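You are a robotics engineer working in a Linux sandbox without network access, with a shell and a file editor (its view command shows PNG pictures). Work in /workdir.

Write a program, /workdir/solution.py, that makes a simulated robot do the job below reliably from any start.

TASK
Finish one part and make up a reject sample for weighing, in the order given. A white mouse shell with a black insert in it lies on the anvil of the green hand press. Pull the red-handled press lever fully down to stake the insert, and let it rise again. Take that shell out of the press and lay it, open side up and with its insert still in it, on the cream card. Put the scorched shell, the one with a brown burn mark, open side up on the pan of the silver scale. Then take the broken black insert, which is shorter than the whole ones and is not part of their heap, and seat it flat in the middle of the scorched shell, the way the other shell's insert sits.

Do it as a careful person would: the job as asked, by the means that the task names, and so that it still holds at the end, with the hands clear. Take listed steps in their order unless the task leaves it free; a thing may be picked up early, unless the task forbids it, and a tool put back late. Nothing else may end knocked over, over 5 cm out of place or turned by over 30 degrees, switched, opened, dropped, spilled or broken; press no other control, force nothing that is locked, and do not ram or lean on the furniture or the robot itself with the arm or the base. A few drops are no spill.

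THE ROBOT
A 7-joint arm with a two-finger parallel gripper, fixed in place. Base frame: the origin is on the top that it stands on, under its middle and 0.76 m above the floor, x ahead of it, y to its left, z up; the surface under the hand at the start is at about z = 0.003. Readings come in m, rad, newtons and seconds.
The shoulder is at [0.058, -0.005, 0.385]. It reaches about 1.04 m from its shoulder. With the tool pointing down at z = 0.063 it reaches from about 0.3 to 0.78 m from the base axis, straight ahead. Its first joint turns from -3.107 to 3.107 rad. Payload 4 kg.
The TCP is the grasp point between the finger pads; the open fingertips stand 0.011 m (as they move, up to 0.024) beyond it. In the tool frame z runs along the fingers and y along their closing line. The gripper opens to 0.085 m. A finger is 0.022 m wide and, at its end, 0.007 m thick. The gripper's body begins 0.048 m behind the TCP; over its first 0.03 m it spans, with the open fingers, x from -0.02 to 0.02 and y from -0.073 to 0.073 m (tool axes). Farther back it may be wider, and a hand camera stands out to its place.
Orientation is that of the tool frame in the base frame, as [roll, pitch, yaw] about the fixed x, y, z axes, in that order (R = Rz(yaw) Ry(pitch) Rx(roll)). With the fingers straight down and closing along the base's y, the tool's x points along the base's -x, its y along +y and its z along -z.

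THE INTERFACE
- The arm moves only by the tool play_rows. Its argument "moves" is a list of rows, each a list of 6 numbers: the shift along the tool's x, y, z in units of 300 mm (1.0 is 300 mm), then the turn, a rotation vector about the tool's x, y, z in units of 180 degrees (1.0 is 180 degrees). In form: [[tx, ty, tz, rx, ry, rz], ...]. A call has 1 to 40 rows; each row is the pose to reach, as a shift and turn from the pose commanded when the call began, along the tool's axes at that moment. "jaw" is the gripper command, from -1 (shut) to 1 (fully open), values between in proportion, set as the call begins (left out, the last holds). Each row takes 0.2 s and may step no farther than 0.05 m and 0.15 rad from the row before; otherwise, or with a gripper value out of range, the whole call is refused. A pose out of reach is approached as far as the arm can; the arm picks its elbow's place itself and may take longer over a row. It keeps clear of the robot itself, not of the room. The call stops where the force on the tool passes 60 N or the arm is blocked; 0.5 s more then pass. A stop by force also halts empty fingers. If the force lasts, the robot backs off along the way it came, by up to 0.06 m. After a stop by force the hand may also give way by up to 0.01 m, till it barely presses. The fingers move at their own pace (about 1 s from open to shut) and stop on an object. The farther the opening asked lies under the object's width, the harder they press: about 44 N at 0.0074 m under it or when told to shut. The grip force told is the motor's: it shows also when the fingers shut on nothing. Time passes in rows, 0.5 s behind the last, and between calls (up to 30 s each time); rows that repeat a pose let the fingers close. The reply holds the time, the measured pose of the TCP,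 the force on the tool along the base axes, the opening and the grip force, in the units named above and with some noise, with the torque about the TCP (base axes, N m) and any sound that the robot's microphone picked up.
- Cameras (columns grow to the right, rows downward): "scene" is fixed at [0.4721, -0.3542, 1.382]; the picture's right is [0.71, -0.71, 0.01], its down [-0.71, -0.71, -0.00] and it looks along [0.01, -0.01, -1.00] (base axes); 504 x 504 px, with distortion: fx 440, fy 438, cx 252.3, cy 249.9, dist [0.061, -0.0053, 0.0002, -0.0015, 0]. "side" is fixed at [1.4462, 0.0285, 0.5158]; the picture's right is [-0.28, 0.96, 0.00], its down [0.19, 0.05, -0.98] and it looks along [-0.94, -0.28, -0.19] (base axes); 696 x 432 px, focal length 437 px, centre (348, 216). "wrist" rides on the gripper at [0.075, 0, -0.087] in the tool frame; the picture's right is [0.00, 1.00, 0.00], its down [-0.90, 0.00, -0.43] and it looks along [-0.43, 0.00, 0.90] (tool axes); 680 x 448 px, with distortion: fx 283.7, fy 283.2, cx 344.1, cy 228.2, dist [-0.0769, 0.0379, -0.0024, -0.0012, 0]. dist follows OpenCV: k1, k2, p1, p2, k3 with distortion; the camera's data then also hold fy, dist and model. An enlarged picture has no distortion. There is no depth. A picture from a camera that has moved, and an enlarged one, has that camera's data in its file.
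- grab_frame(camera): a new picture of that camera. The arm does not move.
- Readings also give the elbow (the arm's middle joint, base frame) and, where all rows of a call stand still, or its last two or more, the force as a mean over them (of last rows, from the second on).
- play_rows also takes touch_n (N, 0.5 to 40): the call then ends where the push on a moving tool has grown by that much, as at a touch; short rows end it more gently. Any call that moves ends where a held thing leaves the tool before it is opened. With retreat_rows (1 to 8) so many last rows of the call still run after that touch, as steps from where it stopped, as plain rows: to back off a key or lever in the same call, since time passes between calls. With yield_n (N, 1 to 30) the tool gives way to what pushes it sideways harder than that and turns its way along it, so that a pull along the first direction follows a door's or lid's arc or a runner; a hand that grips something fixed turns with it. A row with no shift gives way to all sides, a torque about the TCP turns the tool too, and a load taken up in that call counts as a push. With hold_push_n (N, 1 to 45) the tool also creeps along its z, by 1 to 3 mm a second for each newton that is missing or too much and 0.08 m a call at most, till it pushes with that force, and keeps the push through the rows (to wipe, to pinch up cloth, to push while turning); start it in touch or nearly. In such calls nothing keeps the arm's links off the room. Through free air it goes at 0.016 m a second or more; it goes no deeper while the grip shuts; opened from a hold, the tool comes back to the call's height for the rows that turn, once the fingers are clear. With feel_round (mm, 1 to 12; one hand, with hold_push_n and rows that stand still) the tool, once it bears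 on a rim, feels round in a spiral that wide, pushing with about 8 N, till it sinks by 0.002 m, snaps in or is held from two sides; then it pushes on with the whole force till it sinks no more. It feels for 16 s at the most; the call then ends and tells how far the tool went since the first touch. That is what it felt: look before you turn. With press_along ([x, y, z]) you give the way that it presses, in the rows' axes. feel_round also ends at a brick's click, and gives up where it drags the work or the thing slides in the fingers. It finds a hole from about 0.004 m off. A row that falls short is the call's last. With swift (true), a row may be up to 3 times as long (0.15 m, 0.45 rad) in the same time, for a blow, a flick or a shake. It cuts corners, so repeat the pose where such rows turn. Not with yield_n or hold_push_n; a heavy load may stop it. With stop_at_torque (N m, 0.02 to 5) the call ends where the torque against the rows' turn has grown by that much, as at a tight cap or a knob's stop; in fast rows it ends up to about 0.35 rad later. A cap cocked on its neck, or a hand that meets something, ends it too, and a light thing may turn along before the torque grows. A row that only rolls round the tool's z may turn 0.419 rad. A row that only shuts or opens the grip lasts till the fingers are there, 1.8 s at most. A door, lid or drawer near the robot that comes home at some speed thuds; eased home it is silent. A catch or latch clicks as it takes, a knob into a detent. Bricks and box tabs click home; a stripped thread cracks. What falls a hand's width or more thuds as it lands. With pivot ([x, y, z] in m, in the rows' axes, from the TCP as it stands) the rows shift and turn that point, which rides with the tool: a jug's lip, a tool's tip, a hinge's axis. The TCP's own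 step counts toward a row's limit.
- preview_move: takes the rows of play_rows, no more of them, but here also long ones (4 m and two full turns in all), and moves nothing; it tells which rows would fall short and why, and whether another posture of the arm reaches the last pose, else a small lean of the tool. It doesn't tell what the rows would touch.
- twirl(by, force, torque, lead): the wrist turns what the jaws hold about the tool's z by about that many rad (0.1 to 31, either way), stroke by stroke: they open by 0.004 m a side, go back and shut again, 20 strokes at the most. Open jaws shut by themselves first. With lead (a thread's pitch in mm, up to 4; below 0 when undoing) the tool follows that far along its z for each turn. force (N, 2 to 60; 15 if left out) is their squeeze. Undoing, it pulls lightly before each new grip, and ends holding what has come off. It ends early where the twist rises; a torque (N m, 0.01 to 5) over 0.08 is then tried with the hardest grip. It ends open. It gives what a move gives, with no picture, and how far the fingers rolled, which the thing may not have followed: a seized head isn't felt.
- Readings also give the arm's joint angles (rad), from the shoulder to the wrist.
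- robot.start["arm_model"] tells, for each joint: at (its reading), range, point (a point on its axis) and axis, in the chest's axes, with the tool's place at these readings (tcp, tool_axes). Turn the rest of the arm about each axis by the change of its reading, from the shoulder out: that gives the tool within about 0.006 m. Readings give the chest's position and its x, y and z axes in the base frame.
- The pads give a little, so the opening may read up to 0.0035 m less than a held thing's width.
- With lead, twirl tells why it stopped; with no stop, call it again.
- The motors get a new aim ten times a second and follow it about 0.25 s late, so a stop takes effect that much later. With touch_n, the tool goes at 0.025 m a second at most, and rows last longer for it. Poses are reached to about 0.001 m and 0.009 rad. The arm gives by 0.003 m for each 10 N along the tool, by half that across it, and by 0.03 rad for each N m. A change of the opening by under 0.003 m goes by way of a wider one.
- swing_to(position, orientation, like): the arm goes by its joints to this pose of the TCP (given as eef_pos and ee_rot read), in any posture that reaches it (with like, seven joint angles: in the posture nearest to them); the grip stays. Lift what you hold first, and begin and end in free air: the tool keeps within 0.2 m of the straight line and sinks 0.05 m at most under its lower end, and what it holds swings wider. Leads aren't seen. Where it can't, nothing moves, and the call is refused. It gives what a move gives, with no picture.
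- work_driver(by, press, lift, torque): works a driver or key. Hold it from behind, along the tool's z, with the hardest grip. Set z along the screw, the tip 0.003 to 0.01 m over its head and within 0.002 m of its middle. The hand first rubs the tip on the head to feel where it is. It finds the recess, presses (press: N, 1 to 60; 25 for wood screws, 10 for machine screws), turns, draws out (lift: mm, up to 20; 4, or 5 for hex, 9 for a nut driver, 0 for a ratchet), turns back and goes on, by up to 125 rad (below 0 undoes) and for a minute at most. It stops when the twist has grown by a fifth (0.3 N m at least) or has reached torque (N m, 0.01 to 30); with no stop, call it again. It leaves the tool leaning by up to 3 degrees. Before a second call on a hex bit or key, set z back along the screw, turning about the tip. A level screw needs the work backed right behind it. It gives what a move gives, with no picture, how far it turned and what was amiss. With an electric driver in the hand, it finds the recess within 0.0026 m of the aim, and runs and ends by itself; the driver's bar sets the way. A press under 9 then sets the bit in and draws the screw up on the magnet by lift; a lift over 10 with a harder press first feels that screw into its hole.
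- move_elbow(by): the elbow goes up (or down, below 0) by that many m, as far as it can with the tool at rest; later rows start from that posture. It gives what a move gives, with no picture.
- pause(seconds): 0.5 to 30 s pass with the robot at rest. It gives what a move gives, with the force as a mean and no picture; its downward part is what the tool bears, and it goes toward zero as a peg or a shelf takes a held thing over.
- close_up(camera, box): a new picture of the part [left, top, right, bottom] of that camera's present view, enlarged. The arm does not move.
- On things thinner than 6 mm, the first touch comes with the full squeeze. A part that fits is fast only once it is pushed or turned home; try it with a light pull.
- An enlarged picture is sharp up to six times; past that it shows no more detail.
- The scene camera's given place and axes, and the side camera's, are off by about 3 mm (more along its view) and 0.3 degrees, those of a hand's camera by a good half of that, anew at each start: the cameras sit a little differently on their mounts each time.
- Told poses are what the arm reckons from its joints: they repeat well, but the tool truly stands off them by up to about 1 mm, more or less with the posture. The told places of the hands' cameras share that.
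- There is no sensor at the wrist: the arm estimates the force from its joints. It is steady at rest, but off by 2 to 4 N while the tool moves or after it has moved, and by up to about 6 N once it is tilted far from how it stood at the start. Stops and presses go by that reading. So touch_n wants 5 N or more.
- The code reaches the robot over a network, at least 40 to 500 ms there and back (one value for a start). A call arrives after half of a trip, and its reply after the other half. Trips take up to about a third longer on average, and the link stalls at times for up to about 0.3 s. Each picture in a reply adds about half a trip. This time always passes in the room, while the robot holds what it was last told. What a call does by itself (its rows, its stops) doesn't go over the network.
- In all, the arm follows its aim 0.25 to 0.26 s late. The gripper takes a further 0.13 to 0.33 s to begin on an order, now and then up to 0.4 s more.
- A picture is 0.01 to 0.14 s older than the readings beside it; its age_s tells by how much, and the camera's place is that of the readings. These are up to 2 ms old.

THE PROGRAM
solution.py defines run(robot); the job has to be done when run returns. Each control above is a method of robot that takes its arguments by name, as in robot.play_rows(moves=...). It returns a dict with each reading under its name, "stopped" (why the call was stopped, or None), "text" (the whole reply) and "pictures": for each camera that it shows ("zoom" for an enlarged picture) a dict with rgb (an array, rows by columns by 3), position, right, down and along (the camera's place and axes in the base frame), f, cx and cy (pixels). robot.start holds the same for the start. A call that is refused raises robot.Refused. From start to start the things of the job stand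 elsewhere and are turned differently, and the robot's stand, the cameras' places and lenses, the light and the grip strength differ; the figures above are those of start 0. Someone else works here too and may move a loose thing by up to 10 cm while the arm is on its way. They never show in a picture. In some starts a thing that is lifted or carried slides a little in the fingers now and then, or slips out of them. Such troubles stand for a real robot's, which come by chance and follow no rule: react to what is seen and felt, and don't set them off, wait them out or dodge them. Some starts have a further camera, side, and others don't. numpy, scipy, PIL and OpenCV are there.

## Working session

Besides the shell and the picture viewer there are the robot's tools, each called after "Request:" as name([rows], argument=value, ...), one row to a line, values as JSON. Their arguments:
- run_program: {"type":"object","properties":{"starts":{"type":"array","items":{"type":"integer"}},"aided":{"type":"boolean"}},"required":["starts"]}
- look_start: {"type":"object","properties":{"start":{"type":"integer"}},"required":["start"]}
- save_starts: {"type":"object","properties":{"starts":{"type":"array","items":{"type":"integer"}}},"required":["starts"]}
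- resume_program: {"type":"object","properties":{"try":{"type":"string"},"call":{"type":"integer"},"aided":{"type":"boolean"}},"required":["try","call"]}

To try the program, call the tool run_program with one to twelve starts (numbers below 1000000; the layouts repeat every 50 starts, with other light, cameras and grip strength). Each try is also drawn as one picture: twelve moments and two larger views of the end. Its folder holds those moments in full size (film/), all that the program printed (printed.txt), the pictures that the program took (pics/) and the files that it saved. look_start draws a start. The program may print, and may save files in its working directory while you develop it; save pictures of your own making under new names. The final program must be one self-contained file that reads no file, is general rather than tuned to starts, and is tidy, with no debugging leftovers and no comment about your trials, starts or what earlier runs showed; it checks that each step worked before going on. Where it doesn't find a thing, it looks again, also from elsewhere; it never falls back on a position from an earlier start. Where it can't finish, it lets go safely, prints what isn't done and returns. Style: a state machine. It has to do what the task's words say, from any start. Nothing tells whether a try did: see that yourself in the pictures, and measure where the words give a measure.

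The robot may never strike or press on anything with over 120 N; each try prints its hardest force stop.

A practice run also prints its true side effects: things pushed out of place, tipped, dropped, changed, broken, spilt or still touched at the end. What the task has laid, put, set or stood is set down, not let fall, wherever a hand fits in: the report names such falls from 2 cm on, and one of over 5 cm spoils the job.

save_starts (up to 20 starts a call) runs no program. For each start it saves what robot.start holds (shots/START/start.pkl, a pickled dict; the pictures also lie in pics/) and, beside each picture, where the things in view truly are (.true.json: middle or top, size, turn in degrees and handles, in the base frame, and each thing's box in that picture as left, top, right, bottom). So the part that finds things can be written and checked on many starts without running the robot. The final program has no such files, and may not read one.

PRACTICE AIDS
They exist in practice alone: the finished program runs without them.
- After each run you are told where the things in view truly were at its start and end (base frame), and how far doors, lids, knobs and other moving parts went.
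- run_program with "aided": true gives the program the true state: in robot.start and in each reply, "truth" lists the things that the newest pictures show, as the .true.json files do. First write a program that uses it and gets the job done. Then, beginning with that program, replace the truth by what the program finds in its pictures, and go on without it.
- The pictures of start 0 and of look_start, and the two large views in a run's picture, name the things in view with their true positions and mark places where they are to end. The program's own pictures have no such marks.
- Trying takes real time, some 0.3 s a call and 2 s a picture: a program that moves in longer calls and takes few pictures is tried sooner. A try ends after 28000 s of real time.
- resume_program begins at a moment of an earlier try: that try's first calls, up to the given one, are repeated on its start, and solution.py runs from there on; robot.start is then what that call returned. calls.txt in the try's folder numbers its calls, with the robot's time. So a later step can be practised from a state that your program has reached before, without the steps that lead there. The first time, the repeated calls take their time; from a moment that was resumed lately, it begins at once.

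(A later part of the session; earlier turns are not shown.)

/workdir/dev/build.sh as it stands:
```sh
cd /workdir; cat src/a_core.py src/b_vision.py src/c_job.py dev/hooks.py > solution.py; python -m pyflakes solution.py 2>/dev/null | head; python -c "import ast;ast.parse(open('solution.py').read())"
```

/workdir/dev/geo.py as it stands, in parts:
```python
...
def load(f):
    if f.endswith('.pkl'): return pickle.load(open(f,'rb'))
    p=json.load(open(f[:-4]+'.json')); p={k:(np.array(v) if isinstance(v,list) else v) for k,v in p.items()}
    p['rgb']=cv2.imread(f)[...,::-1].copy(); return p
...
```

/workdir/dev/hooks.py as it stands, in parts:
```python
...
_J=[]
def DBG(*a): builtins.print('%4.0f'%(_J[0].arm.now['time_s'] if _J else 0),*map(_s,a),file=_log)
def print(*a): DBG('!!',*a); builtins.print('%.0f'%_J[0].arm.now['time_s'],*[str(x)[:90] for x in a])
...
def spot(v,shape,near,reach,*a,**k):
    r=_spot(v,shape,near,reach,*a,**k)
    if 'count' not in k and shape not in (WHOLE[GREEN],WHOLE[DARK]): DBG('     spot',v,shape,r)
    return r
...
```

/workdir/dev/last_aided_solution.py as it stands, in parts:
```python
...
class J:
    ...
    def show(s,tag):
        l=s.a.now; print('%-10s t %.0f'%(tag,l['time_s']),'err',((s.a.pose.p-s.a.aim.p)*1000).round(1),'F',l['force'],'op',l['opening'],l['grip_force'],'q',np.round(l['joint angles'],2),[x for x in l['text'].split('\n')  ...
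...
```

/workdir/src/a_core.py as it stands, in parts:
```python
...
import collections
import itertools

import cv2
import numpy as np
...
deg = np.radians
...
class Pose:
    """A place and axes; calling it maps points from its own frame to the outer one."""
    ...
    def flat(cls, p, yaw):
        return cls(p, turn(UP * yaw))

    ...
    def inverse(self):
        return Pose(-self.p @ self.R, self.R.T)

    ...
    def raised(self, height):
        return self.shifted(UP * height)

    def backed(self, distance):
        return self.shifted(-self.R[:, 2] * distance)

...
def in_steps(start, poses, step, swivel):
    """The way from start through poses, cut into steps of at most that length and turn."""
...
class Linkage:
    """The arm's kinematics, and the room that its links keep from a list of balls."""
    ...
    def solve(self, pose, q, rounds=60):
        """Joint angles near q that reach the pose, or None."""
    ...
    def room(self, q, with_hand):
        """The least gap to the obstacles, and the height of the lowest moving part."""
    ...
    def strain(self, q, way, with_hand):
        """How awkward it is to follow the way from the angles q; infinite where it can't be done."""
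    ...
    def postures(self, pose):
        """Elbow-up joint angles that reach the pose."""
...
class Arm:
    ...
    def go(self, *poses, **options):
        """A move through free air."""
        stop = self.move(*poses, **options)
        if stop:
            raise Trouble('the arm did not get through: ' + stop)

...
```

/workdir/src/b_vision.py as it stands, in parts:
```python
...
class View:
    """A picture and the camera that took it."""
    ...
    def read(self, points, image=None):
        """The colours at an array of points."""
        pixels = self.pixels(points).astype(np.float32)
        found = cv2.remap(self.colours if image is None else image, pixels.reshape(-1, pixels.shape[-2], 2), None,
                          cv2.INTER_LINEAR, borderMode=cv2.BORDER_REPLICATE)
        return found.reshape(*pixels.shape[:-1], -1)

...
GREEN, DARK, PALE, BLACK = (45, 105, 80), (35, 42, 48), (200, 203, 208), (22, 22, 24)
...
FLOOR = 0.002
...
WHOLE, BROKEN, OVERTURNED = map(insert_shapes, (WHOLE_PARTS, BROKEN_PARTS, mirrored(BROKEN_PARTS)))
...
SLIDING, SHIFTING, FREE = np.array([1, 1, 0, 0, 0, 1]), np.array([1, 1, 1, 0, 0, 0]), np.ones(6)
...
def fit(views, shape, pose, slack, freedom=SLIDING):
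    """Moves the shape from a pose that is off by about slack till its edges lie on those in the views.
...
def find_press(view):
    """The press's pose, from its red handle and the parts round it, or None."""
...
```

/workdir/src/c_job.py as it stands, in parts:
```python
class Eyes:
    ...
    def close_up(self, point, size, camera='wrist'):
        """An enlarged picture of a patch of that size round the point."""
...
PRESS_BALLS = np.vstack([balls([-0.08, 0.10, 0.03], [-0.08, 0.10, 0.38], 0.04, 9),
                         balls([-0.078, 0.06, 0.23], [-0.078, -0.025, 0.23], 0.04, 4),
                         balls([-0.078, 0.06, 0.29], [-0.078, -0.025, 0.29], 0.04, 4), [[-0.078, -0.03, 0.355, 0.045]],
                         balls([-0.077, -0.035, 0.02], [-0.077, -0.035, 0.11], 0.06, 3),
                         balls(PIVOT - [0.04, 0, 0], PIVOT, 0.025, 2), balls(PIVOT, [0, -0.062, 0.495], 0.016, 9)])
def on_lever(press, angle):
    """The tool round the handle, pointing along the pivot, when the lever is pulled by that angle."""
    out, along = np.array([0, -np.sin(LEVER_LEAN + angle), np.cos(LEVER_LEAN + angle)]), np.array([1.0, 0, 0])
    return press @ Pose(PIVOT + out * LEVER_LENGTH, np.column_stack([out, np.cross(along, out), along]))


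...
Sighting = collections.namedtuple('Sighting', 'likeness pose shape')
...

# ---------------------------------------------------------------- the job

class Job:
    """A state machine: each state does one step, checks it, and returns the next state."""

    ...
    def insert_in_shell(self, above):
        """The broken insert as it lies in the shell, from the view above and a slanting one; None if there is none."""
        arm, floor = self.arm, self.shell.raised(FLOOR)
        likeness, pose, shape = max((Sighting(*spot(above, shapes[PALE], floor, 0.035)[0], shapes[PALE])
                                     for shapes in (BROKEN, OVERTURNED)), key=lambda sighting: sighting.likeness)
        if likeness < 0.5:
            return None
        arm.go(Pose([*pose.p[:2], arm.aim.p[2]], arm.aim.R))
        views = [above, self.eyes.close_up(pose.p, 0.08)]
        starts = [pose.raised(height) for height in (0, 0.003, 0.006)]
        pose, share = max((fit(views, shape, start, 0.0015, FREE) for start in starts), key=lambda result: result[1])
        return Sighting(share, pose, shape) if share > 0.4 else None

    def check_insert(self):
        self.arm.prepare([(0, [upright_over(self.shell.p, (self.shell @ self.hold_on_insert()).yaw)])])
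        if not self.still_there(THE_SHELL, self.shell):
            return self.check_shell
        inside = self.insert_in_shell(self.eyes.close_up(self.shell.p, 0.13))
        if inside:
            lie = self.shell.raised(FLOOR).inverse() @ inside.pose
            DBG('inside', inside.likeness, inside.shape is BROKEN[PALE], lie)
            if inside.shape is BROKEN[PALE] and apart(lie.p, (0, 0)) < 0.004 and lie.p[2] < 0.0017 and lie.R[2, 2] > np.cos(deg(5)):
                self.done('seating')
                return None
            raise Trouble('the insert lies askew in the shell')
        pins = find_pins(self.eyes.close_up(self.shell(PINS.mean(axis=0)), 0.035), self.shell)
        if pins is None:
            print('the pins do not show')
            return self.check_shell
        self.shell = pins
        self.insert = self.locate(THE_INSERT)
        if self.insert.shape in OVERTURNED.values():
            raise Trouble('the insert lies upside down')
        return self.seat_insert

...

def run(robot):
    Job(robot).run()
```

View /tmp/a.png

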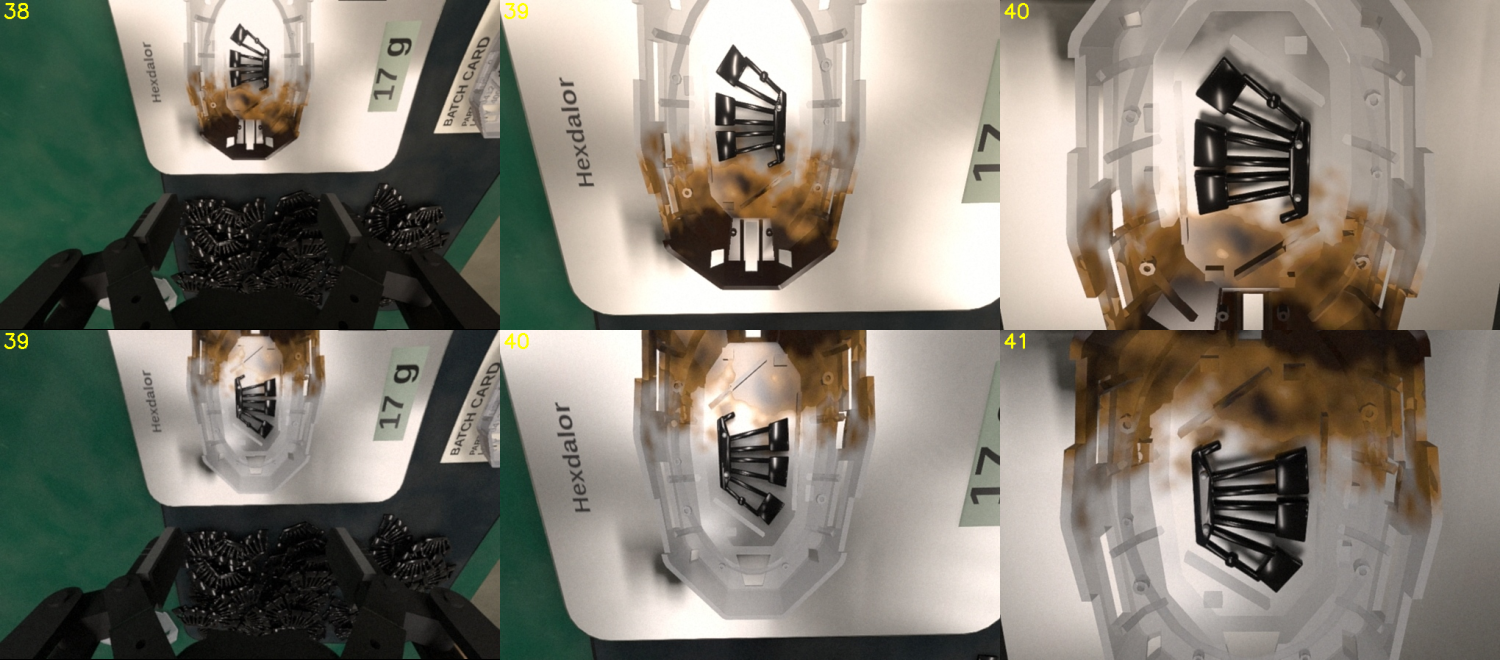

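```bash
cd /workdir; python3 - <<'E'
s=open('src/c_job.py').read()
a=s.index("        arm, floor = self.arm, self.shell.raised(FLOOR)\n        likeness, pose, shape = max(")
b=s.index("    def check_insert")
s=s[:a]+'''        arm, floor = self.arm, self.shell.raised(FLOOR)
        guesses = [Sighting(*guess, shapes[PALE]) for shapes in (BROKEN, OVERTURNED)
                   for guess in spot(above, shapes[PALE], floor, 0.035, count=2)]
        share, pose, shape = max((measured([above], guess.shape, guess.pose) for guess in guesses), key=by_likeness)
        if share < 0.45:
            return None
        arm.go(Pose([*pose.p[:2], arm.aim.p[2]], arm.aim.R))
        views = [above, self.eyes.close_up(pose.p, 0.08)]
        return max((measured(views, shape, pose.raised(height), FREE) for height in (0, 0.003, 0.006)), key=by_likeness)

'''+s[b:]
s=s.replace('''

# ---------------------------------------------------------------- the job
''','''
by_likeness = operator.attrgetter('likeness')


def measured(views, shape, pose, freedom=SLIDING):
    """The shape fitted to the views; its likeness is the share of its edges that show."""
    pose, share = fit(views, shape, pose, 1.2 * shape.cell, freedom)
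    return Sighting(share, pose, shape)


# ---------------------------------------------------------------- the job
''')
open('src/c_job.py','w').write(s)
s=open('src/a_core.py').read()
s=s.replace("import itertools\n","import itertools\nimport operator\n")
open('src/a_core.py','w').write(s)
h=open('dev/hooks.py').read()
h=h.replace("def run(robot):\n","""class _R:
    def __init__(s,r): s._r=r
    def __getattr__(s,n):
        f=getattr(s._r,n)
        if n not in ('grab_frame','close_up'): return f
        def g(**k):
            r=f(**k)
            for t in r.get('truth') or []:
                if t['name']=='broken button insert':
                    P=Pose.flat(t['centre'],deg(t['yaw'])); P.p=P([0.0063,0,0]); DBG('        TRUE insert',P,t.get('tilt',0),'tool',_J[0].arm.pose.inverse()@P)
                if t['name']=='mouse shell seat': DBG('        TRUE seat',Pose.flat(t['top'],deg(t['yaw'])))
            return r
        return g
def run(robot):
    robot=_R(robot)
""")
open('dev/hooks.py','w').write(h)
E
sh dev/build.sh; python3 -c "
import json;d=json.load(open('/workdir/shots/0/pics/000_scene.true.json'));print([t for t in (d if isinstance(d,list) else d['things']) if 'broken' in t['name'] or 'seat' in t['name']])"
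```

```text
[{'name': 'broken button insert', 'centre': [0.554, 0.066, 0.002], 'size': [0.042, 0.028, 0.004], 'yaw': -88.0, 'tilt': 0, 'foot_top_z': [0.0, 0.004], 'box': [163, 131, 177, 143]}, {'name': 'mouse shell seat', 'top': [0.609, -0.157, 0.002], 'size': [0.062, 0.033], 'yaw': -81.0}]
```

Request:
run_program(starts=[3,4,5,6,7,8,9,10,11,12], aided=true)

```text
start 3: the program ran to its end; ended at 298 s after 166 calls; force stops 0; side effects: none; picture: runs/021_start3/film.png
truly, at the start (base frame, m): press lever middle [0.642, -0.661, 0.364], turned to -0.0 degrees (shut 0.0, open 110.0); mouse shell middle [0.572, -0.63, 0.129], turned -49.0 degrees; batch card middle [0.389, -0.488, 0.003], turned -45.0 degrees; scorched mouse shell middle [0.658, -0.244, 0.014], turned 143.0 degrees; bench scale pan top [0.529, -0.334, 0.021], turned -45.0 degrees; broken button insert middle [0.624, -0.072, 0.002], turned -60.0 degrees; mouse shell seat top [0.658, -0.244, 0.002], turned 143.0 degrees
truly, at the end (base frame, m): press lever middle [0.642, -0.661, 0.364], turned to -0.0 degrees (shut 0.0, open 110.0); mouse shell middle [0.39, -0.488, 0.018], turned -45.0 degrees; batch card middle [0.389, -0.488, 0.003], turned -45.0 degrees; scorched mouse shell middle [0.53, -0.334, 0.035], turned 134.0 degrees; bench scale pan top [0.529, -0.334, 0.021], turned -45.0 degrees; broken button insert middle [0.534, -0.339, 0.025], turned 135.0 degrees; mouse shell seat top [0.53, -0.334, 0.023], turned 134.0 degrees; bench scale middle [0.516, -0.346, 0.012], turned -45.0 degrees; bench scale tare button middle [0.494, -0.446, 0.022], slid to -0.0 (shut 0.0, open 0.002); button insert middle [0.447, -0.216, 0.016], turned -156.0 degrees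; button insert middle [0.471, -0.205, 0.011], turned 46.0 degrees; button insert middle [0.433, -0.23, 0.01], turned 80.0 degrees; button insert middle [0.38, -0.272, 0.03], turned -126.0 degrees; button insert middle [0.406, -0.274, 0.005], turned -114.0 degrees; button insert middle [0.375, -0.259, 0.034], turned -145.0 degrees; button insert middle [0.392, -0.27, 0.015], turned -115.0 degrees
truly, parts that move: press lever turns from 0 (shut) to 110 (open) degrees: -0 at the start, -0 to 105 on the way, -0 at the end; press ram slides from 0 (shut) to 31 (open) mm: 0 at the start, 0 to 29.2 on the way, 0 at the end; bench scale tare button slides from 0 (shut) to 2 (open) mm: -0 at the start, -0 to -0 on the way, -0 at the end
138 weigh_shell: the scorched shell has moved
298 Done.

start 4: the program ran to its end; ended at 302 s after 148 calls; force stops 0; side effects: none; picture: runs/021_start4/film.png
truly, at the start (base frame, m): press lever middle [0.571, -0.59, 0.364], turned to -0.0 degrees (shut 0.0, open 110.0); mouse shell middle [0.501, -0.56, 0.129], turned -49.0 degrees; batch card middle [0.302, -0.4, 0.003], turned 141.0 degrees; scorched mouse shell middle [0.572, -0.107, 0.014], turned -109.0 degrees; bench scale pan top [0.458, -0.263, 0.021], turned -45.0 degrees; broken button insert middle [0.52, 0.009, 0.002], turned -162.0 degrees; mouse shell seat top [0.572, -0.107, 0.002], turned -109.0 degrees
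truly, at the end (base frame, m): press lever middle [0.571, -0.59, 0.364], turned to -0.0 degrees (shut 0.0, open 110.0); mouse shell middle [0.303, -0.398, 0.018], turned -38.0 degrees; batch card middle [0.302, -0.4, 0.003], turned 142.0 degrees; scorched mouse shell middle [0.459, -0.263, 0.035], turned 135.0 degrees; bench scale pan top [0.458, -0.263, 0.021], turned -45.0 degrees; broken button insert middle [0.464, -0.268, 0.025], turned 135.0 degrees; mouse shell seat top [0.459, -0.263, 0.023], turned 135.0 degrees; bench scale middle [0.445, -0.276, 0.012], turned -45.0 degrees; bench scale tare button middle [0.424, -0.375, 0.022], slid to -0.0 (shut 0.0, open 0.002); button insert middle [0.377, -0.146, 0.016], turned -156.0 degrees; button insert middle [0.4, -0.134, 0.011], turned 46.0 degrees; button insert middle [0.362, -0.159, 0.01], turned 80.0 degrees; button insert middle [0.309, -0.201, 0.03], turned -126.0 degrees; button insert middle [0.335, -0.203, 0.005], turned -114.0 degrees; button insert middle [0.304, -0.189, 0.034], turned -145.0 degrees; button insert middle [0.321, -0.199, 0.015], turned -115.0 degrees
truly, parts that move: press lever turns from 0 (shut) to 110 (open) degrees: -0 at the start, -0 to 105.3 on the way, -0 at the end; press ram slides from 0 (shut) to 31 (open) mm: 0 at the start, 0 to 29.3 on the way, 0 at the end; bench scale tare button slides from 0 (shut) to 2 (open) mm: -0 at the start, -0 to -0 on the way, -0 at the end
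302 Done.

start 5: the program ran to its end; ended at 315 s after 175 calls; force stops 0; side effects: none; picture: runs/021_start5/film.png
truly, at the start (base frame, m): press lever middle [0.571, -0.59, 0.364], turned to -0.0 degrees (shut 0.0, open 110.0); mouse shell middle [0.501, -0.559, 0.129], turned -49.0 degrees; batch card middle [0.318, -0.417, 0.003], turned -45.0 degrees; scorched mouse shell middle [0.594, -0.141, 0.014], turned -45.0 degrees; bench scale pan top [0.458, -0.263, 0.021], turned -45.0 degrees; broken button insert middle [0.528, -0.043, 0.002], turned 20.0 degrees; mouse shell seat top [0.594, -0.141, 0.002], turned -45.0 degrees
truly, at the end (base frame, m): press lever middle [0.571, -0.59, 0.364], turned to -0.0 degrees (shut 0.0, open 110.0); mouse shell middle [0.319, -0.418, 0.018], turned -45.0 degrees; batch card middle [0.318, -0.417, 0.003], turned -45.0 degrees; scorched mouse shell middle [0.458, -0.265, 0.035], turned -45.0 degrees; bench scale pan top [0.458, -0.263, 0.021], turned -45.0 degrees; broken button insert middle [0.453, -0.26, 0.025], turned -46.0 degrees; mouse shell seat top [0.458, -0.265, 0.023], turned -45.0 degrees; bench scale middle [0.446, -0.276, 0.012], turned -45.0 degrees; bench scale tare button middle [0.424, -0.375, 0.022], slid to -0.0 (shut 0.0, open 0.002); button insert middle [0.377, -0.145, 0.016], turned -156.0 degrees; button insert middle [0.4, -0.134, 0.011], turned 46.0 degrees; button insert middle [0.309, -0.201, 0.03], turned -126.0 degrees; button insert middle [0.362, -0.159, 0.01], turned 80.0 degrees; button insert middle [0.335, -0.203, 0.005], turned -114.0 degrees; button insert middle [0.304, -0.188, 0.034], turned -145.0 degrees; button insert middle [0.321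, -0.199, 0.015], turned -115.0 degrees
truly, parts that move: press lever turns from 0 (shut) to 110 (open) degrees: -0 at the start, -0 to 105.2 on the way, -0 at the end; press ram slides from 0 (shut) to 31 (open) mm: 0 at the start, 0 to 29.3 on the way, 0 at the end; bench scale tare button slides from 0 (shut) to 2 (open) mm: -0 at the start, -0 to -0 on the way, -0 at the end
315 Done.

start 6: the program ran to its end; ended at 261 s after 148 calls; force stops 0; side effects: none; picture: runs/021_start6/film.png
truly, at the start (base frame, m): press lever middle [0.606, -0.625, 0.364], turned to -0.0 degrees (shut 0.0, open 110.0); mouse shell middle [0.537, -0.595, 0.129], turned -49.0 degrees; batch card middle [0.354, -0.452, 0.003], turned -45.0 degrees; scorched mouse shell middle [0.602, -0.088, 0.014], turned -18.0 degrees; bench scale pan top [0.494, -0.298, 0.021], turned -45.0 degrees; broken button insert middle [0.491, 0.105, 0.002], turned -43.0 degrees; mouse shell seat top [0.602, -0.088, 0.002], turned -18.0 degrees
truly, at the end (base frame, m): press lever middle [0.606, -0.625, 0.364], turned to -0.0 degrees (shut 0.0, open 110.0); mouse shell middle [0.354, -0.452, 0.018], turned -45.0 degrees; batch card middle [0.354, -0.452, 0.003], turned -45.0 degrees; scorched mouse shell middle [0.495, -0.302, 0.035], turned -46.0 degrees; bench scale pan top [0.494, -0.298, 0.021], turned -45.0 degrees; broken button insert middle [0.49, -0.297, 0.025], turned -46.0 degrees; mouse shell seat top [0.495, -0.302, 0.023], turned -46.0 degrees; bench scale middle [0.481, -0.311, 0.012], turned -45.0 degrees; bench scale tare button middle [0.459, -0.411, 0.022], slid to -0.0 (shut 0.0, open 0.002); button insert middle [0.412, -0.181, 0.016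], turned -156.0 degrees; button insert middle [0.345, -0.236, 0.03], turned -126.0 degrees; button insert middle [0.435, -0.169, 0.011], turned 46.0 degrees; button insert middle [0.398, -0.195, 0.01], turned 80.0 degrees; button insert middle [0.371, -0.238, 0.005], turned -114.0 degrees; button insert middle [0.34, -0.224, 0.034], turned -145.0 degrees; button insert middle [0.357, -0.234, 0.015], turned -115.0 degrees
truly, parts that move: press lever turns from 0 (shut) to 110 (open) degrees: -0 at the start, -0 to 105.3 on the way, -0 at the end; press ram slides from 0 (shut) to 31 (open) mm: 0 at the start, 0 to 29.3 on the way, 0 at the end; bench scale tare button slides from 0 (shut) to 2 (open) mm: -0 at the start, -0 to -0 on the way, -0 at the end
261 Done.

start 7: the program ran to its end; ended at 337 s after 184 calls; force stops 0; side effects: none; picture: runs/021_start7/film.png
truly, at the start (base frame, m): press lever middle [0.606, -0.625, 0.364], turned to -0.0 degrees (shut 0.0, open 110.0); mouse shell middle [0.537, -0.595, 0.129], turned -49.0 degrees; batch card middle [0.354, -0.452, 0.003], turned -45.0 degrees; scorched mouse shell middle [0.603, -0.162, 0.014], turned 158.0 degrees; bench scale pan top [0.494, -0.298, 0.021], turned -45.0 degrees; broken button insert middle [0.516, -0.081, 0.002], turned 147.0 degrees; mouse shell seat top [0.603, -0.162, 0.002], turned 158.0 degrees
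truly, at the end (base frame, m): press lever middle [0.606, -0.625, 0.364], turned to -0.0 degrees (shut 0.0, open 110.0); mouse shell middle [0.353, -0.452, 0.018], turned -45.0 degrees; batch card middle [0.354, -0.452, 0.003], turned -45.0 degrees; scorched mouse shell middle [0.495, -0.298, 0.035], turned 134.0 degrees; bench scale pan top [0.494, -0.298, 0.021], turned -45.0 degrees; broken button insert middle [0.499, -0.303, 0.025], turned 135.0 degrees; mouse shell seat top [0.495, -0.298, 0.023], turned 134.0 degrees; bench scale middle [0.481, -0.311, 0.012], turned -45.0 degrees; bench scale tare button middle [0.459, -0.411, 0.022], slid to -0.0 (shut 0.0, open 0.002); button insert middle [0.412, -0.181, 0.016], turned -156.0 degrees; button insert middle [0.435, -0.169, 0.011], turned 46.0 degrees; button insert middle [0.398, -0.195, 0.01], turned 80.0 degrees; button insert middle [0.345, -0.236, 0.03], turned -126.0 degrees; button insert middle [0.371, -0.238, 0.005], turned -114.0 degrees; button insert middle [0.34, -0.224, 0.034], turned -145.0 degrees; button insert middle [0.357, -0.234, 0.015], turned -115.0 degrees
truly, parts that move: press lever turns from 0 (shut) to 110 (open) degrees: -0 at the start, -0 to 105.2 on the way, -0 at the end; press ram slides from 0 (shut) to 31 (open) mm: 0 at the start, 0 to 29.3 on the way, 0 at the end; bench scale tare button slides from 0 (shut) to 2 (open) mm: -0 at the start, -0 to -0 on the way, -0 at the end
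337 Done.

start 8: the program ran to its end; ended at 293 s after 155 calls; force stops 0; side effects: none; picture: runs/021_start8/film.png
truly, at the start (base frame, m): press lever middle [0.642, -0.661, 0.364], turned to -0.0 degrees (shut 0.0, open 110.0); mouse shell middle [0.572, -0.63, 0.129], turned -49.0 degrees; batch card middle [0.389, -0.488, 0.003], turned -45.0 degrees; scorched mouse shell middle [0.665, -0.212, 0.014], turned -45.0 degrees; bench scale pan top [0.529, -0.334, 0.021], turned -45.0 degrees; broken button insert middle [0.561, -0.13, 0.002], turned 86.0 degrees; mouse shell seat top [0.665, -0.212, 0.002], turned -45.0 degrees
truly, at the end (base frame, m): press lever middle [0.642, -0.661, 0.364], turned to -0.0 degrees (shut 0.0, open 110.0); mouse shell middle [0.39, -0.488, 0.018], turned -45.0 degrees; batch card middle [0.389, -0.488, 0.003], turned -45.0 degrees; scorched mouse shell middle [0.529, -0.335, 0.035], turned -45.0 degrees; bench scale pan top [0.529, -0.334, 0.021], turned -45.0 degrees; broken button insert middle [0.525, -0.33, 0.025], turned -45.0 degrees; mouse shell seat top [0.529, -0.335, 0.023], turned -45.0 degrees; bench scale middle [0.516, -0.346, 0.012], turned -45.0 degrees; bench scale tare button middle [0.494, -0.446, 0.022], slid to -0.0 (shut 0.0, open 0.002); button insert middle [0.447, -0.216, 0.016], turned -156.0 degrees; button insert middle [0.471, -0.205, 0.011], turned 46.0 degrees; button insert middle [0.433, -0.23, 0.01], turned 80.0 degrees; button insert middle [0.38, -0.272, 0.03], turned -126.0 degrees; button insert middle [0.406, -0.274, 0.005], turned -114.0 degrees; button insert middle [0.375, -0.259, 0.034], turned -145.0 degrees; button insert middle [0.392,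 -0.27, 0.015], turned -115.0 degrees
truly, parts that move: press lever turns from 0 (shut) to 110 (open) degrees: -0 at the start, -0 to 105.1 on the way, -0 at the end; press ram slides from 0 (shut) to 31 (open) mm: 0 at the start, 0 to 29.2 on the way, 0 at the end; bench scale tare button slides from 0 (shut) to 2 (open) mm: -0 at the start, -0 to -0 on the way, -0 at the end
293 Done.

start 9: the program ran to its end; ended at 259 s after 139 calls; force stops 0; side effects: none; picture: runs/021_start9/film.png
truly, at the start (base frame, m): press lever middle [0.642, -0.661, 0.364], turned to -0.0 degrees (shut 0.0, open 110.0); mouse shell middle [0.572, -0.63, 0.129], turned -49.0 degrees; batch card middle [0.389, -0.488, 0.003], turned -45.0 degrees; scorched mouse shell middle [0.609, -0.193, 0.014], turned -43.0 degrees; bench scale pan top [0.529, -0.334, 0.021], turned -45.0 degrees; broken button insert middle [0.637, -0.107, 0.002], turned -99.0 degrees; mouse shell seat top [0.609, -0.193, 0.002], turned -43.0 degrees
truly, at the end (base frame, m): press lever middle [0.642, -0.661, 0.364], turned to -0.0 degrees (shut 0.0, open 110.0); mouse shell middle [0.39, -0.488, 0.018], turned -46.0 degrees; batch card middle [0.389, -0.488, 0.003], turned -45.0 degrees; scorched mouse shell middle [0.53, -0.334, 0.035], turned -46.0 degrees; bench scale pan top [0.529, -0.334, 0.021], turned -45.0 degrees; broken button insert middle [0.525, -0.329, 0.025], turned -45.0 degrees; mouse shell seat top [0.53, -0.334, 0.023], turned -46.0 degrees; bench scale middle [0.516, -0.346, 0.012], turned -45.0 degrees; bench scale tare button middle [0.494, -0.446, 0.022], slid to -0.0 (shut 0.0, open 0.002); button insert middle [0.447, -0.216, 0.016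], turned -156.0 degrees; button insert middle [0.471, -0.205, 0.011], turned 46.0 degrees; button insert middle [0.433, -0.23, 0.01], turned 80.0 degrees; button insert middle [0.38, -0.272, 0.03], turned -126.0 degrees; button insert middle [0.406, -0.274, 0.005], turned -114.0 degrees; button insert middle [0.375, -0.259, 0.034], turned -145.0 degrees; button insert middle [0.392, -0.27, 0.015], turned -115.0 degrees
truly, parts that move: press lever turns from 0 (shut) to 110 (open) degrees: -0 at the start, -0 to 105.1 on the way, -0 at the end; press ram slides from 0 (shut) to 31 (open) mm: 0 at the start, 0 to 29.2 on the way, 0 at the end; bench scale tare button slides from 0 (shut) to 2 (open) mm: -0 at the start, -0 to -0 on the way, -0 at the end
241 seat_insert: it slipped out of the fingers
259 Done.

start 10: the program ran to its end; ended at 285 s after 151 calls; force stops 0; side effects: none; picture: runs/021_start10/film.png
truly, at the start (base frame, m): press lever middle [0.606, -0.626, 0.364], turned to -0.0 degrees (shut 0.0, open 110.0); mouse shell middle [0.536, -0.595, 0.129], turned -49.0 degrees; batch card middle [0.354, -0.453, 0.003], turned -45.0 degrees; scorched mouse shell middle [0.58, -0.099, 0.014], turned -131.0 degrees; bench scale pan top [0.494, -0.298, 0.021], turned -45.0 degrees; broken button insert middle [0.498, -0.066, 0.002], turned -141.0 degrees; mouse shell seat top [0.58, -0.099, 0.002], turned -131.0 degrees
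truly, at the end (base frame, m): press lever middle [0.606, -0.626, 0.364], turned to -0.0 degrees (shut 0.0, open 110.0); mouse shell middle [0.354, -0.452, 0.018], turned -46.0 degrees; batch card middle [0.354, -0.453, 0.003], turned -45.0 degrees; scorched mouse shell middle [0.494, -0.297, 0.035], turned 134.0 degrees; bench scale pan top [0.494, -0.298, 0.021], turned -45.0 degrees; broken button insert middle [0.498, -0.302, 0.025], turned 134.0 degrees; mouse shell seat top [0.494, -0.297, 0.023], turned 134.0 degrees; bench scale middle [0.481, -0.311, 0.012], turned -45.0 degrees; bench scale tare button middle [0.459, -0.411, 0.022], slid to -0.0 (shut 0.0, open 0.002); button insert middle [0.412, -0.181, 0.016], turned -156.0 degrees; button insert middle [0.435, -0.17, 0.011], turned 46.0 degrees; button insert middle [0.397, -0.195, 0.01], turned 80.0 degrees; button insert middle [0.345, -0.236, 0.03], turned -126.0 degrees; button insert middle [0.371, -0.238, 0.005], turned -114.0 degrees; button insert middle [0.34, -0.224, 0.034], turned -145.0 degrees; button insert middle [0.357, -0.235, 0.015], turned -115.0 degrees
truly, parts that move: press lever turns from 0 (shut) to 110 (open) degrees: -0 at the start, -0 to 105.1 on the way, -0 at the end; press ram slides from 0 (shut) to 31 (open) mm: 0 at the start, 0 to 29.2 on the way, 0 at the end; bench scale tare button slides from 0 (shut) to 2 (open) mm: -0 at the start, -0 to -0 on the way, -0 at the end
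285 Done.

start 11: the program ran to its end; ended at 55 s after 53 calls; force stops 0; side effects: none; picture: runs/021_start11/film.png
truly, at the start (base frame, m): press lever middle [0.697, 0.677, 0.364], turned to -0.0 degrees (shut 0.0, open 110.0); mouse shell middle [0.666, 0.607, 0.129], turned 41.0 degrees; batch card middle [0.511, 0.423, 0.003], turned 56.0 degrees; scorched mouse shell middle [0.222, 0.682, 0.014], turned -81.0 degrees; bench scale pan top [0.369, 0.564, 0.021], turned 45.0 degrees; broken button insert middle [0.148, 0.552, 0.002], turned 6.0 degrees; mouse shell seat top [0.222, 0.682, 0.002], turned -81.0 degrees
truly, at the end (base frame, m): press lever middle [0.697, 0.677, 0.364], turned to -0.0 degrees (shut 0.0, open 110.0); mouse shell middle [0.666, 0.607, 0.129], turned 41.0 degrees; batch card middle [0.511, 0.423, 0.003], turned 56.0 degrees; scorched mouse shell middle [0.222, 0.682, 0.014], turned -81.0 degrees; bench scale pan top [0.369, 0.564, 0.021], turned 45.0 degrees; broken button insert middle [0.148, 0.552, 0.002], turned 6.0 degrees; mouse shell seat top [0.222, 0.682, 0.002], turned -81.0 degrees
truly, parts that move: press lever turns from 0 (shut) to 110 (open) degrees: -0 at the start, -0 to -0 on the way, -0 at the end
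1 stake: out of reach
7 stake: out of reach
12 stake: out of reach
17 stake: out of reach
22 stake: out of reach
27 stake: out of reach
32 stake: out of reach
38 stake: out of reach
43 stake: out of reach
48 stake: out of reach
55 Not done: staking the insert, laying the part on the card, putting the scorched shell on t

start 12: the program ran to its end; ended at 427 s after 267 calls; force stops 0; side effects: none; picture: runs/021_start12/film.png
truly, at the start (base frame, m): press lever middle [0.642, -0.661, 0.364], turned to -0.0 degrees (shut 0.0, open 110.0); mouse shell middle [0.572, -0.63, 0.129], turned -49.0 degrees; batch card middle [0.367, -0.453, 0.003], turned 132.0 degrees; scorched mouse shell middle [0.656, -0.235, 0.014], turned 144.0 degrees; bench scale pan top [0.529, -0.334, 0.021], turned -45.0 degrees; broken button insert middle [0.585, 0.038, 0.002], turned -127.0 degrees; mouse shell seat top [0.656, -0.235, 0.002], turned 144.0 degrees
truly, at the end (base frame, m): press lever middle [0.642, -0.661, 0.364], turned to -0.0 degrees (shut 0.0, open 110.0); mouse shell middle [0.372, -0.452, 0.018], turned -46.0 degrees; batch card middle [0.369, -0.453, 0.003], turned 132.0 degrees; scorched mouse shell middle [0.531, -0.334, 0.035], turned 136.0 degrees; bench scale pan top [0.529, -0.334, 0.021], turned -45.0 degrees; broken button insert middle [0.538, -0.339, 0.028], turned 139.0 degrees; mouse shell seat top [0.531, -0.334, 0.023], turned 136.0 degrees; bench scale middle [0.516, -0.346, 0.012], turned -45.0 degrees; hand press middle [0.603, -0.589, 0.203], turned -45.0 degrees; bench scale tare button middle [0.494, -0.446, 0.022], slid to -0.0 (shut 0.0, open 0.002); press ram middle [0.579, -0.625, 0.274], slid to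 0.0 (shut 0.0, open 0.031); button insert middle [0.38, -0.272, 0.03], turned -126.0 degrees; button insert middle [0.447, -0.216, 0.016], turned -156.0 degrees; button insert middle [0.375, -0.259, 0.034], turned -145.0 degrees; button insert middle [0.471, -0.205, 0.011], turned 46.0 degrees; button insert middle [0.433, -0.23, 0.01], turned 80.0 degrees
truly, parts that move: press lever turns from 0 (shut) to 110 (open) degrees: -0 at the start, -0 to 105.3 on the way, -0 at the end; press ram slides from 0 (shut) to 31 (open) mm: 0 at the start, 0 to 29.3 on the way, 0 at the end; bench scale tare button slides from 0 (shut) to 2 (open) mm: -0 at the start, -0 to -0 on the way, -0 at the end
336 check_insert: the insert lies askew in the shell
348 check_insert: the insert lies askew in the shell
360 check_insert: the insert lies askew in the shell
372 check_insert: the insert lies askew in the shell
383 check_insert: the insert lies askew in the shell
395 check_insert: the insert lies askew in the shell
407 check_insert: the insert lies askew in the shell
419 check_insert: the insert lies askew in the shell
427 Not done: seating the broken insert
```

```bash
cd /workdir; cat > dev/seatlog.py <<'E'
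import re,sys,glob,numpy as np
def pose(t): return [float(x) for x in re.findall(r'-?\d+\.?\d*',t)]
for r in sorted(sum([glob.glob('/workdir/runs/'+a+'*') for a in sys.argv[1:]],[]),key=lambda r:(r.split('/')[-1][:3],int(r.split('start')[1]))):
    out=[]
    for l in open(r+'/log.txt'):
        P=[pose(x) for x in re.findall(r'<[^>]*>',l)]
        if ' vertical ' in l: out.append('\n   V %.1f %.1f S %.1f %.1f y%.0f'%(*P[0][:2],*P[1][:2],abs(P[0][3])))
        elif ' in hand ' in l: out.append('H %.1f %.1f %.1f°'%(*P[0][:2],(P[0][3]+90)%180-90))
        elif ' probe ' in l: out.append('(%.1f %.1f|%.1f)'%tuple(P[0][:3]))
        elif ' inside ' in l and not any('IN' in o for o in out[-3:]): out.append('IN %s %s'%(l.split()[2:4],P[0]))
        elif '!!' in l and l.split('!!')[1].strip()[:40] not in out: out.append(l.split('!!')[1].strip()[:40])
    print(r.split('/')[-1],*out)
E
python3 dev/seatlog.py 020 021; head -5 runs/021_start11/log.txt
```

```text
020_start0 
   V -0.4 -0.0 S 0.6 -0.2 y0 H -0.2 -0.1 0.4° (0.2 -0.3|4.5) (1.4 0.6|4.6) (-0.9 0.3|1.8) IN ['0.9507', 'True'] [0.9, -0.9, 0.1, 0.9, 0.5] Done.
020_start1 
   V 0.2 0.1 S 0.4 0.0 y180 H -0.3 -0.2 1.5° (-0.1 -0.0|3.4) IN ['0.7042', 'False'] [-0.3, -0.2, -0.4, 0.3, 1.6] check_insert: the insert lies askew in t Not done: seating the broken insert
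020_start2 
   V 0.6 0.8 S 1.4 0.9 y0 H 0.7 -0.3 0.0° (0.2 0.3|4.6) (1.8 0.4|4.5) (-1.4 -0.1|2.2) IN ['0.9577', 'True'] [-0.2, -0.1, -0.0, 0.2, 1.0] Done.
021_start3 weigh_shell: the scorched shell has move 
   V 0.0 -0.1 S 0.7 -0.6 y180 H -0.2 0.1 1.0° (-0.2 -0.1|4.3) (0.8 0.4|2.1) IN ['0.9754', 'True'] [-0.1, 0.2, -0.2, 0.1, 2.2] Done.
021_start4 
   V -0.3 -0.1 S 0.2 -0.4 y180 H -0.5 0.1 0.7° (-0.6 -0.4|5.1) (0.8 -0.0|2.6) IN ['0.9754', 'True'] [0.4, -0.4, -0.1, -0.0, 2.2] Done.
021_start5 
   V -0.5 0.3 S -0.5 1.1 y0 H -1.3 -0.2 -0.5° (0.1 0.4|4.1) (1.4 0.2|4.2) (-1.0 0.3|4.1) (-0.4 0.7|3.9) (0.1 -0.6|4.0) (0.9 1.2|4.0) (-1.4 -1.0|2.1) IN ['0.9718', 'True'] [-0.2, -0.5, 0.2, -0.6, 1.4] Done.
021_start6 
   V -0.0 -0.0 S 0.7 -0.6 y0 H -0.1 -0.1 0.0° (0.2 0.1|1.9) IN ['0.9613', 'True'] [0.6, -1.3, -1.2, 0.0, 1.5] Done.
021_start7 
   V -0.0 0.1 S 0.1 0.2 y180 H -0.5 0.0 0.5° (-0.4 -0.0|4.8) (0.4 -0.6|4.7) (-1.0 -0.1|4.7) (0.3 0.5|4.4) (-0.3 -0.8|4.8) (1.1 0.9|4.7) (-1.1 -1.1|4.8) (1.0 -0.9|5.1) (-1.4 0.8|4.8) (2.3 -0.4|2.2) IN ['0.9718', 'True'] [1.4, -0.6, 0.1, 0.1, 0.6] Done.
021_start8 
   V 0.0 -0.3 S 0.3 0.3 y0 H -0.4 -0.1 -0.3° (0.0 -0.0|4.2) (1.7 0.1|4.6) (-0.3 0.2|1.9) IN ['0.9648', 'True'] [1.1, 0.4, 0.3, -0.7, 1.7] Done.
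021_start9 
   V 0.7 -0.2 S 1.1 -0.1 y0 seat_insert: it slipped out of the finge IN ['0.9683', 'True'] [0.3, 0.0, -0.4, 1.3, 0.6] Done.
021_start10 
   V 0.0 -0.5 S 0.7 -0.7 y180 H 0.3 0.2 0.0° (-0.5 -0.1|5.4) (0.4 -0.2|2.8) IN ['0.9771', 'True'] [0.1, -0.1, 0.1, -0.7, 1.0] Done.
021_start11 stake: out of reach Not done: staking the insert, laying the
021_start12 
   V -0.3 -0.8 S -0.0 -0.7 y180 H -1.9 -0.0 2.3° (-0.5 0.0|2.8) IN ['0.9665', 'True'] [-1.9, -1.0, 3.2, 2.5, 12.1] check_insert: the insert lies askew in t Not done: seating the broken insert
   0 == survey
   1         TRUE insert <154.3 552.7 2.0 y6.0 t0.0> 0 tool <170.4 363.7 606.1 y174.1 t0.0>
   1         TRUE seat <222.0 682.0 2.0 y-81.0 t0.0>
   1    find_press view0 -> <681.6 696.1 -0.0 y60.0 t0.0>
   1 == stake
```

```bash
cd /workdir; awk '/== seat_insert/{f=1} f' runs/021_start12/log.txt | grep -v "^ *[0-9]* *move 2" | cut -c1-150 | sed -n 12,34p; for s in 5 7 9; do echo $s; awk '/== seat_insert/{f=1} f' runs/021_start$s/log.txt | grep -E "TRUE|slip|left the" | cut -c1-170 | sed -n 5,10p; done
```

```text
 294         TRUE insert <581.2 33.0 2.0 y-127.0 t0.0> 0 tool <-0.9 -0.8 21.8 y-179.9 t0.1>
 294         TRUE seat <531.0 -335.0 23.0 y135.0 t0.0>
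 294      spot view45 BROKENg [[0.8336 <581.5 33.4 0.0 y-126.9 t0.0>]]
 294    fit [view45] BROKENg <581.5 33.4 0.0 y-126.9 t0.0> 0.001 -> [<581.8 33.7 0.0 y-126.9 t0.0> 0.8838]
 294 vertical <-0.3 -0.8 23.8 y-180.0 t0.1> straddle <-0.0 -0.7 23.8 y-180.0 t0.1> 0.0238
 296      move 1 <581.8 33.3 24.1 y53.1 t0.0> at <582.3 33.2 23.9 y53.1 t0.1> op 0.0277 27.2 F [-1.2 -0.4 -0.5]  
 315      move 87 <531.7 -334.5 77.9 y-44.5 t0.0> at <530.6 -334.6 78.2 y-44.5 t0.0> op 0.0277 27.5 F [0.3 2 -0.7]  
 316      move 1 <531.7 -334.5 58.9 y-44.5 t0.0> at <532.0 -334.5 59.4 y-44.5 t0.0> op 0.0277 27.8 F [-0.4 0.6 1.2]  
 318         TRUE insert <531.5 -334.6 39.0 y136.0 t0.0> 5 tool <-0.3 0.3 20.4 y179.5 t0.0>
 318         TRUE seat <531.0 -335.0 23.0 y135.0 t0.0>
 318      spot view46 BROKENp [[0.6471 <531.1 -333.6 35.5 y135.5 t0.0>]]
 318    fit [view46] BROKENp <531.1 -333.6 35.5 y135.5 t0.0> 0.001 -> [<530.5 -333.2 35.5 y133.2 t0.0> 0.8803]
 318 in hand <-1.9 -0.0 23.9 y-177.7 t0.0>
 324      move 1 <533.4 -336.1 44.9 y-42.3 t0.0> at <533.7 -336.4 49.7 y-42.5 t0.1> op 0.0277 26.7 F [-1 1.1 1] stopped in row 6: the force on the too
 324 probe [0.0, 0.0, 0.0] <-0.5 0.0 2.8 y-0.3 t0.1> 0.0497
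 325      move 1 <533.7 -336.4 49.7 y-42.5 t0.1> at <533.6 -336.4 49.7 y-42.5 t0.0> op 0.0323 0 F [-1.1 1 0.1]  
 327      move 1 <533.7 -336.4 94.7 y-42.5 t0.1> at <533.8 -335.7 94.8 y-42.5 t0.1> op 0.0323 0.1 F [-1.2 0.7 -2.1]  
 329      move 1 <533.7 -336.2 94.7 y-42.5 t0.1> at <533.6 -335.8 94.4 y-42.5 t0.1> op 0.0851 0.1 F [-1.1 1.1 -1.7]  
 329 == check_insert
 331      swing <478.3 -281.9 94.0 y-44.5 t0.0> [-0.64, 0.87, -0.08, 1.65, 0.1, 0.63, -0.27]
 332         TRUE insert <533.2 -334.9 28.0 y139.0 t0.0> 12 tool <76.3 -1.7 66.1 y176.3 t0.1>
 332         TRUE seat <531.0 -334.0 23.0 y136.0 t0.0>
 332      spot view47 SCORCHEDg [[0.4881 <533.9 -336.6 21.0 y135.5 t0.0>]]
5
 214         TRUE insert <533.9 -40.8 2.0 y20.0 t0.0> 0 tool <-1.5 1.4 21.9 y-0.1 t0.1>
 214         TRUE seat <458.0 -264.0 23.0 y-45.0 t0.0>
 231         TRUE insert <458.5 -263.5 38.0 y-45.0 t0.0> 2 tool <-0.6 0.4 21.8 y0.2 t0.2>
 231         TRUE seat <458.0 -264.0 23.0 y-45.0 t0.0>
 306         TRUE insert <457.4 -264.5 25.0 y-46.0 t0.0> 0 tool <75.2 0.7 68.9 y0.7 t0.3>
 306         TRUE seat <458.0 -265.0 23.0 y-45.0 t0.0>
7
 228         TRUE insert <510.7 -77.6 2.0 y147.0 t0.0> 0 tool <0.3 0.4 21.9 y180.0 t0.2>
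 228         TRUE seat <495.0 -299.0 23.0 y134.0 t0.0>
 246         TRUE insert <495.6 -300.5 38.0 y134.0 t0.0> 0 tool <-0.1 0.6 21.8 y180.0 t0.1>
 246         TRUE seat <495.0 -299.0 23.0 y134.0 t0.0>
 328         TRUE insert <494.5 -298.5 25.0 y135.0 t0.0> 0 tool <72.8 -0.2 69.0 y179.2 t0.2>
 328         TRUE seat <495.0 -298.0 23.0 y134.0 t0.0>
9
 224         TRUE insert <636.0 -113.2 2.0 y-99.0 t0.0> 0 tool <-0.1 -0.5 21.7 y-0.5 t0.3>
 224         TRUE seat <530.0 -334.0 23.0 y-46.0 t0.0>
 241      move 1 <530.6 -334.0 59.2 y-46.0 t0.0> at <530.5 -333.7 59.1 y-45.7 t0.3> op 0.0203 0 F [-0.7 -0.2 -1.8] stopped in row 3: the held thing left the tool; th 
 241 !! seat_insert: it slipped out of the fingers
 249         TRUE insert <529.5 -333.5 25.0 y-45.0 t0.0> 0 tool <73.7 -0.3 68.4 y-1.1 t0.2>
 249         TRUE seat <530.0 -334.0 23.0 y-46.0 t0.0>
```

```bash
cd /workdir; cat > /tmp/t.py <<'E'
exec(open('/workdir/dev/vis.py').read()); exec(open('/workdir/src/c_job.py').read())
for n in range(40):
    st=pickle.load(open(f'/workdir/shots/{n}/start.pkl','rb')); L=Linkage(st)
    press=find_press(View(st['pictures']['scene']))
    L.obstacles = np.column_stack([press(PRESS_BALLS[:, :3]), PRESS_BALLS[:, 3]])
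    poses=[on_lever(press,0).backed(.13)]+[on_lever(press,deg(a)) for a in np.linspace(0,110,13)]
    way=in_steps(poses[0],poses,.05,.15)
    r=[L.strain(q,way,False) for q in L.postures(poses[0])]
    far=max(np.linalg.norm(p.p-L.points[1]) for p in poses)
    print(n,np.round(press.p[:2],2),round(np.degrees(press.yaw)),round(far,2),np.round(min(r),1),end=' | ' if n%3!=2 else '\n')
    if n==11:
        for q in L.postures(poses[0])[:2]:
            for k,p in enumerate(way):
                q2=L.solve(p,q,25)
                if q2 is None: print('\n fail at',k,len(way),np.round(q,2)); break
                q=q2
                if L.room(q,False)[0]<.02: print('\n room',k,L.room(q,False))
E
python3 /tmp/t.py; ls runs | grep start11; grep -h "lever\|angle" runs/012_start11/printed.txt | head -5 | cut -c1-200
```

```text
0 [ 0.62 -0.61] -30 0.92 0.8 | 1 [ 0.62 -0.61] -30 0.92 0.8 | 2 [ 0.62 -0.61] -32 0.91 0.8
3 [ 0.65 -0.64] -30 0.96 0.8 | 4 [ 0.59 -0.58] -31 0.87 0.8 | 5 [ 0.58 -0.57] -30 0.87 0.8
6 [ 0.62 -0.62] -30 0.92 0.8 | 7 [ 0.62 -0.61] -29 0.92 0.8 | 8 [ 0.65 -0.65] -30 0.96 0.8
9 [ 0.66 -0.65] -29 0.97 0.8 | 10 [ 0.62 -0.61] -29 0.92 0.8 | 11 [0.68 0.7 ] 60 1.01 inf

 fail at 23 28 [ 0.47  1.76 -0.12  0.07  1.31 -0.62 -2.92]

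 fail at 23 28 [ 0.47  1.76 -0.23  0.07 -1.72  0.61  0.23]
12 [ 0.66 -0.63] -30 0.96 0.8 | 13 [ 0.62 -0.6 ] -30 0.91 0.8 | 14 [ 0.58 -0.57] -31 0.87 0.8
15 [ 0.66 -0.65] -31 0.97 0.8 | 16 [ 0.62 -0.62] -30 0.92 0.8 | 17 [ 0.62 -0.6 ] -29 0.92 0.8
18 [ 0.62 -0.6 ] -30 0.91 0.8 | 19 [ 0.62 -0.6 ] -29 0.91 0.8 | 20 [ 0.66 -0.65] -30 0.97 0.8
21 [ 0.59 -0.57] -30 0.87 0.8 | 22 [ 0.62 -0.62] -30 0.93 0.8 | 23 [ 0.62 -0.61] -30 0.92 0.8
24 [ 0.59 -0.57] -30 0.87 0.8 | 25 [ 0.62 -0.61] -30 0.92 0.8 | 26 [ 0.58 -0.58] -30 0.88 0.8
27 [ 0.59 -0.57] -30 0.87 0.8 | 28 [ 0.62 -0.61] -29 0.92 0.8 | 29 [ 0.65 -0.65] -30 0.97 0.8
30 [ 0.59 -0.57] -30 0.88 0.8 | 31 [ 0.66 -0.64] -30 0.96 0.8 | 32 [ 0.63 -0.6 ] -30 0.92 0.8
33 [ 0.62 -0.61] -29 0.92 0.8 | 34 [ 0.62 -0.61] -29 0.92 0.8 | 35 [ 0.59 -0.58] -30 0.88 0.8
36 [ 0.66 -0.64] -29 0.97 0.8 | 37 [ 0.61 -0.61] -29 0.92 0.8 | 38 [ 0.62 -0.6 ] -29 0.92 0.8
39 [ 0.62 -0.61] -29 0.92 0.8 | 012_start11
021_start11
```

```bash
cd /workdir; head -20 runs/012_start11/printed.txt | cut -c1-220; grep -n "def on_lever" -A12 runs/012_start11/solution.py | head -40;  grep -n "on_lever" runs/012_start11/solution.py | cut -c1-200
```

```text
(no output)
```

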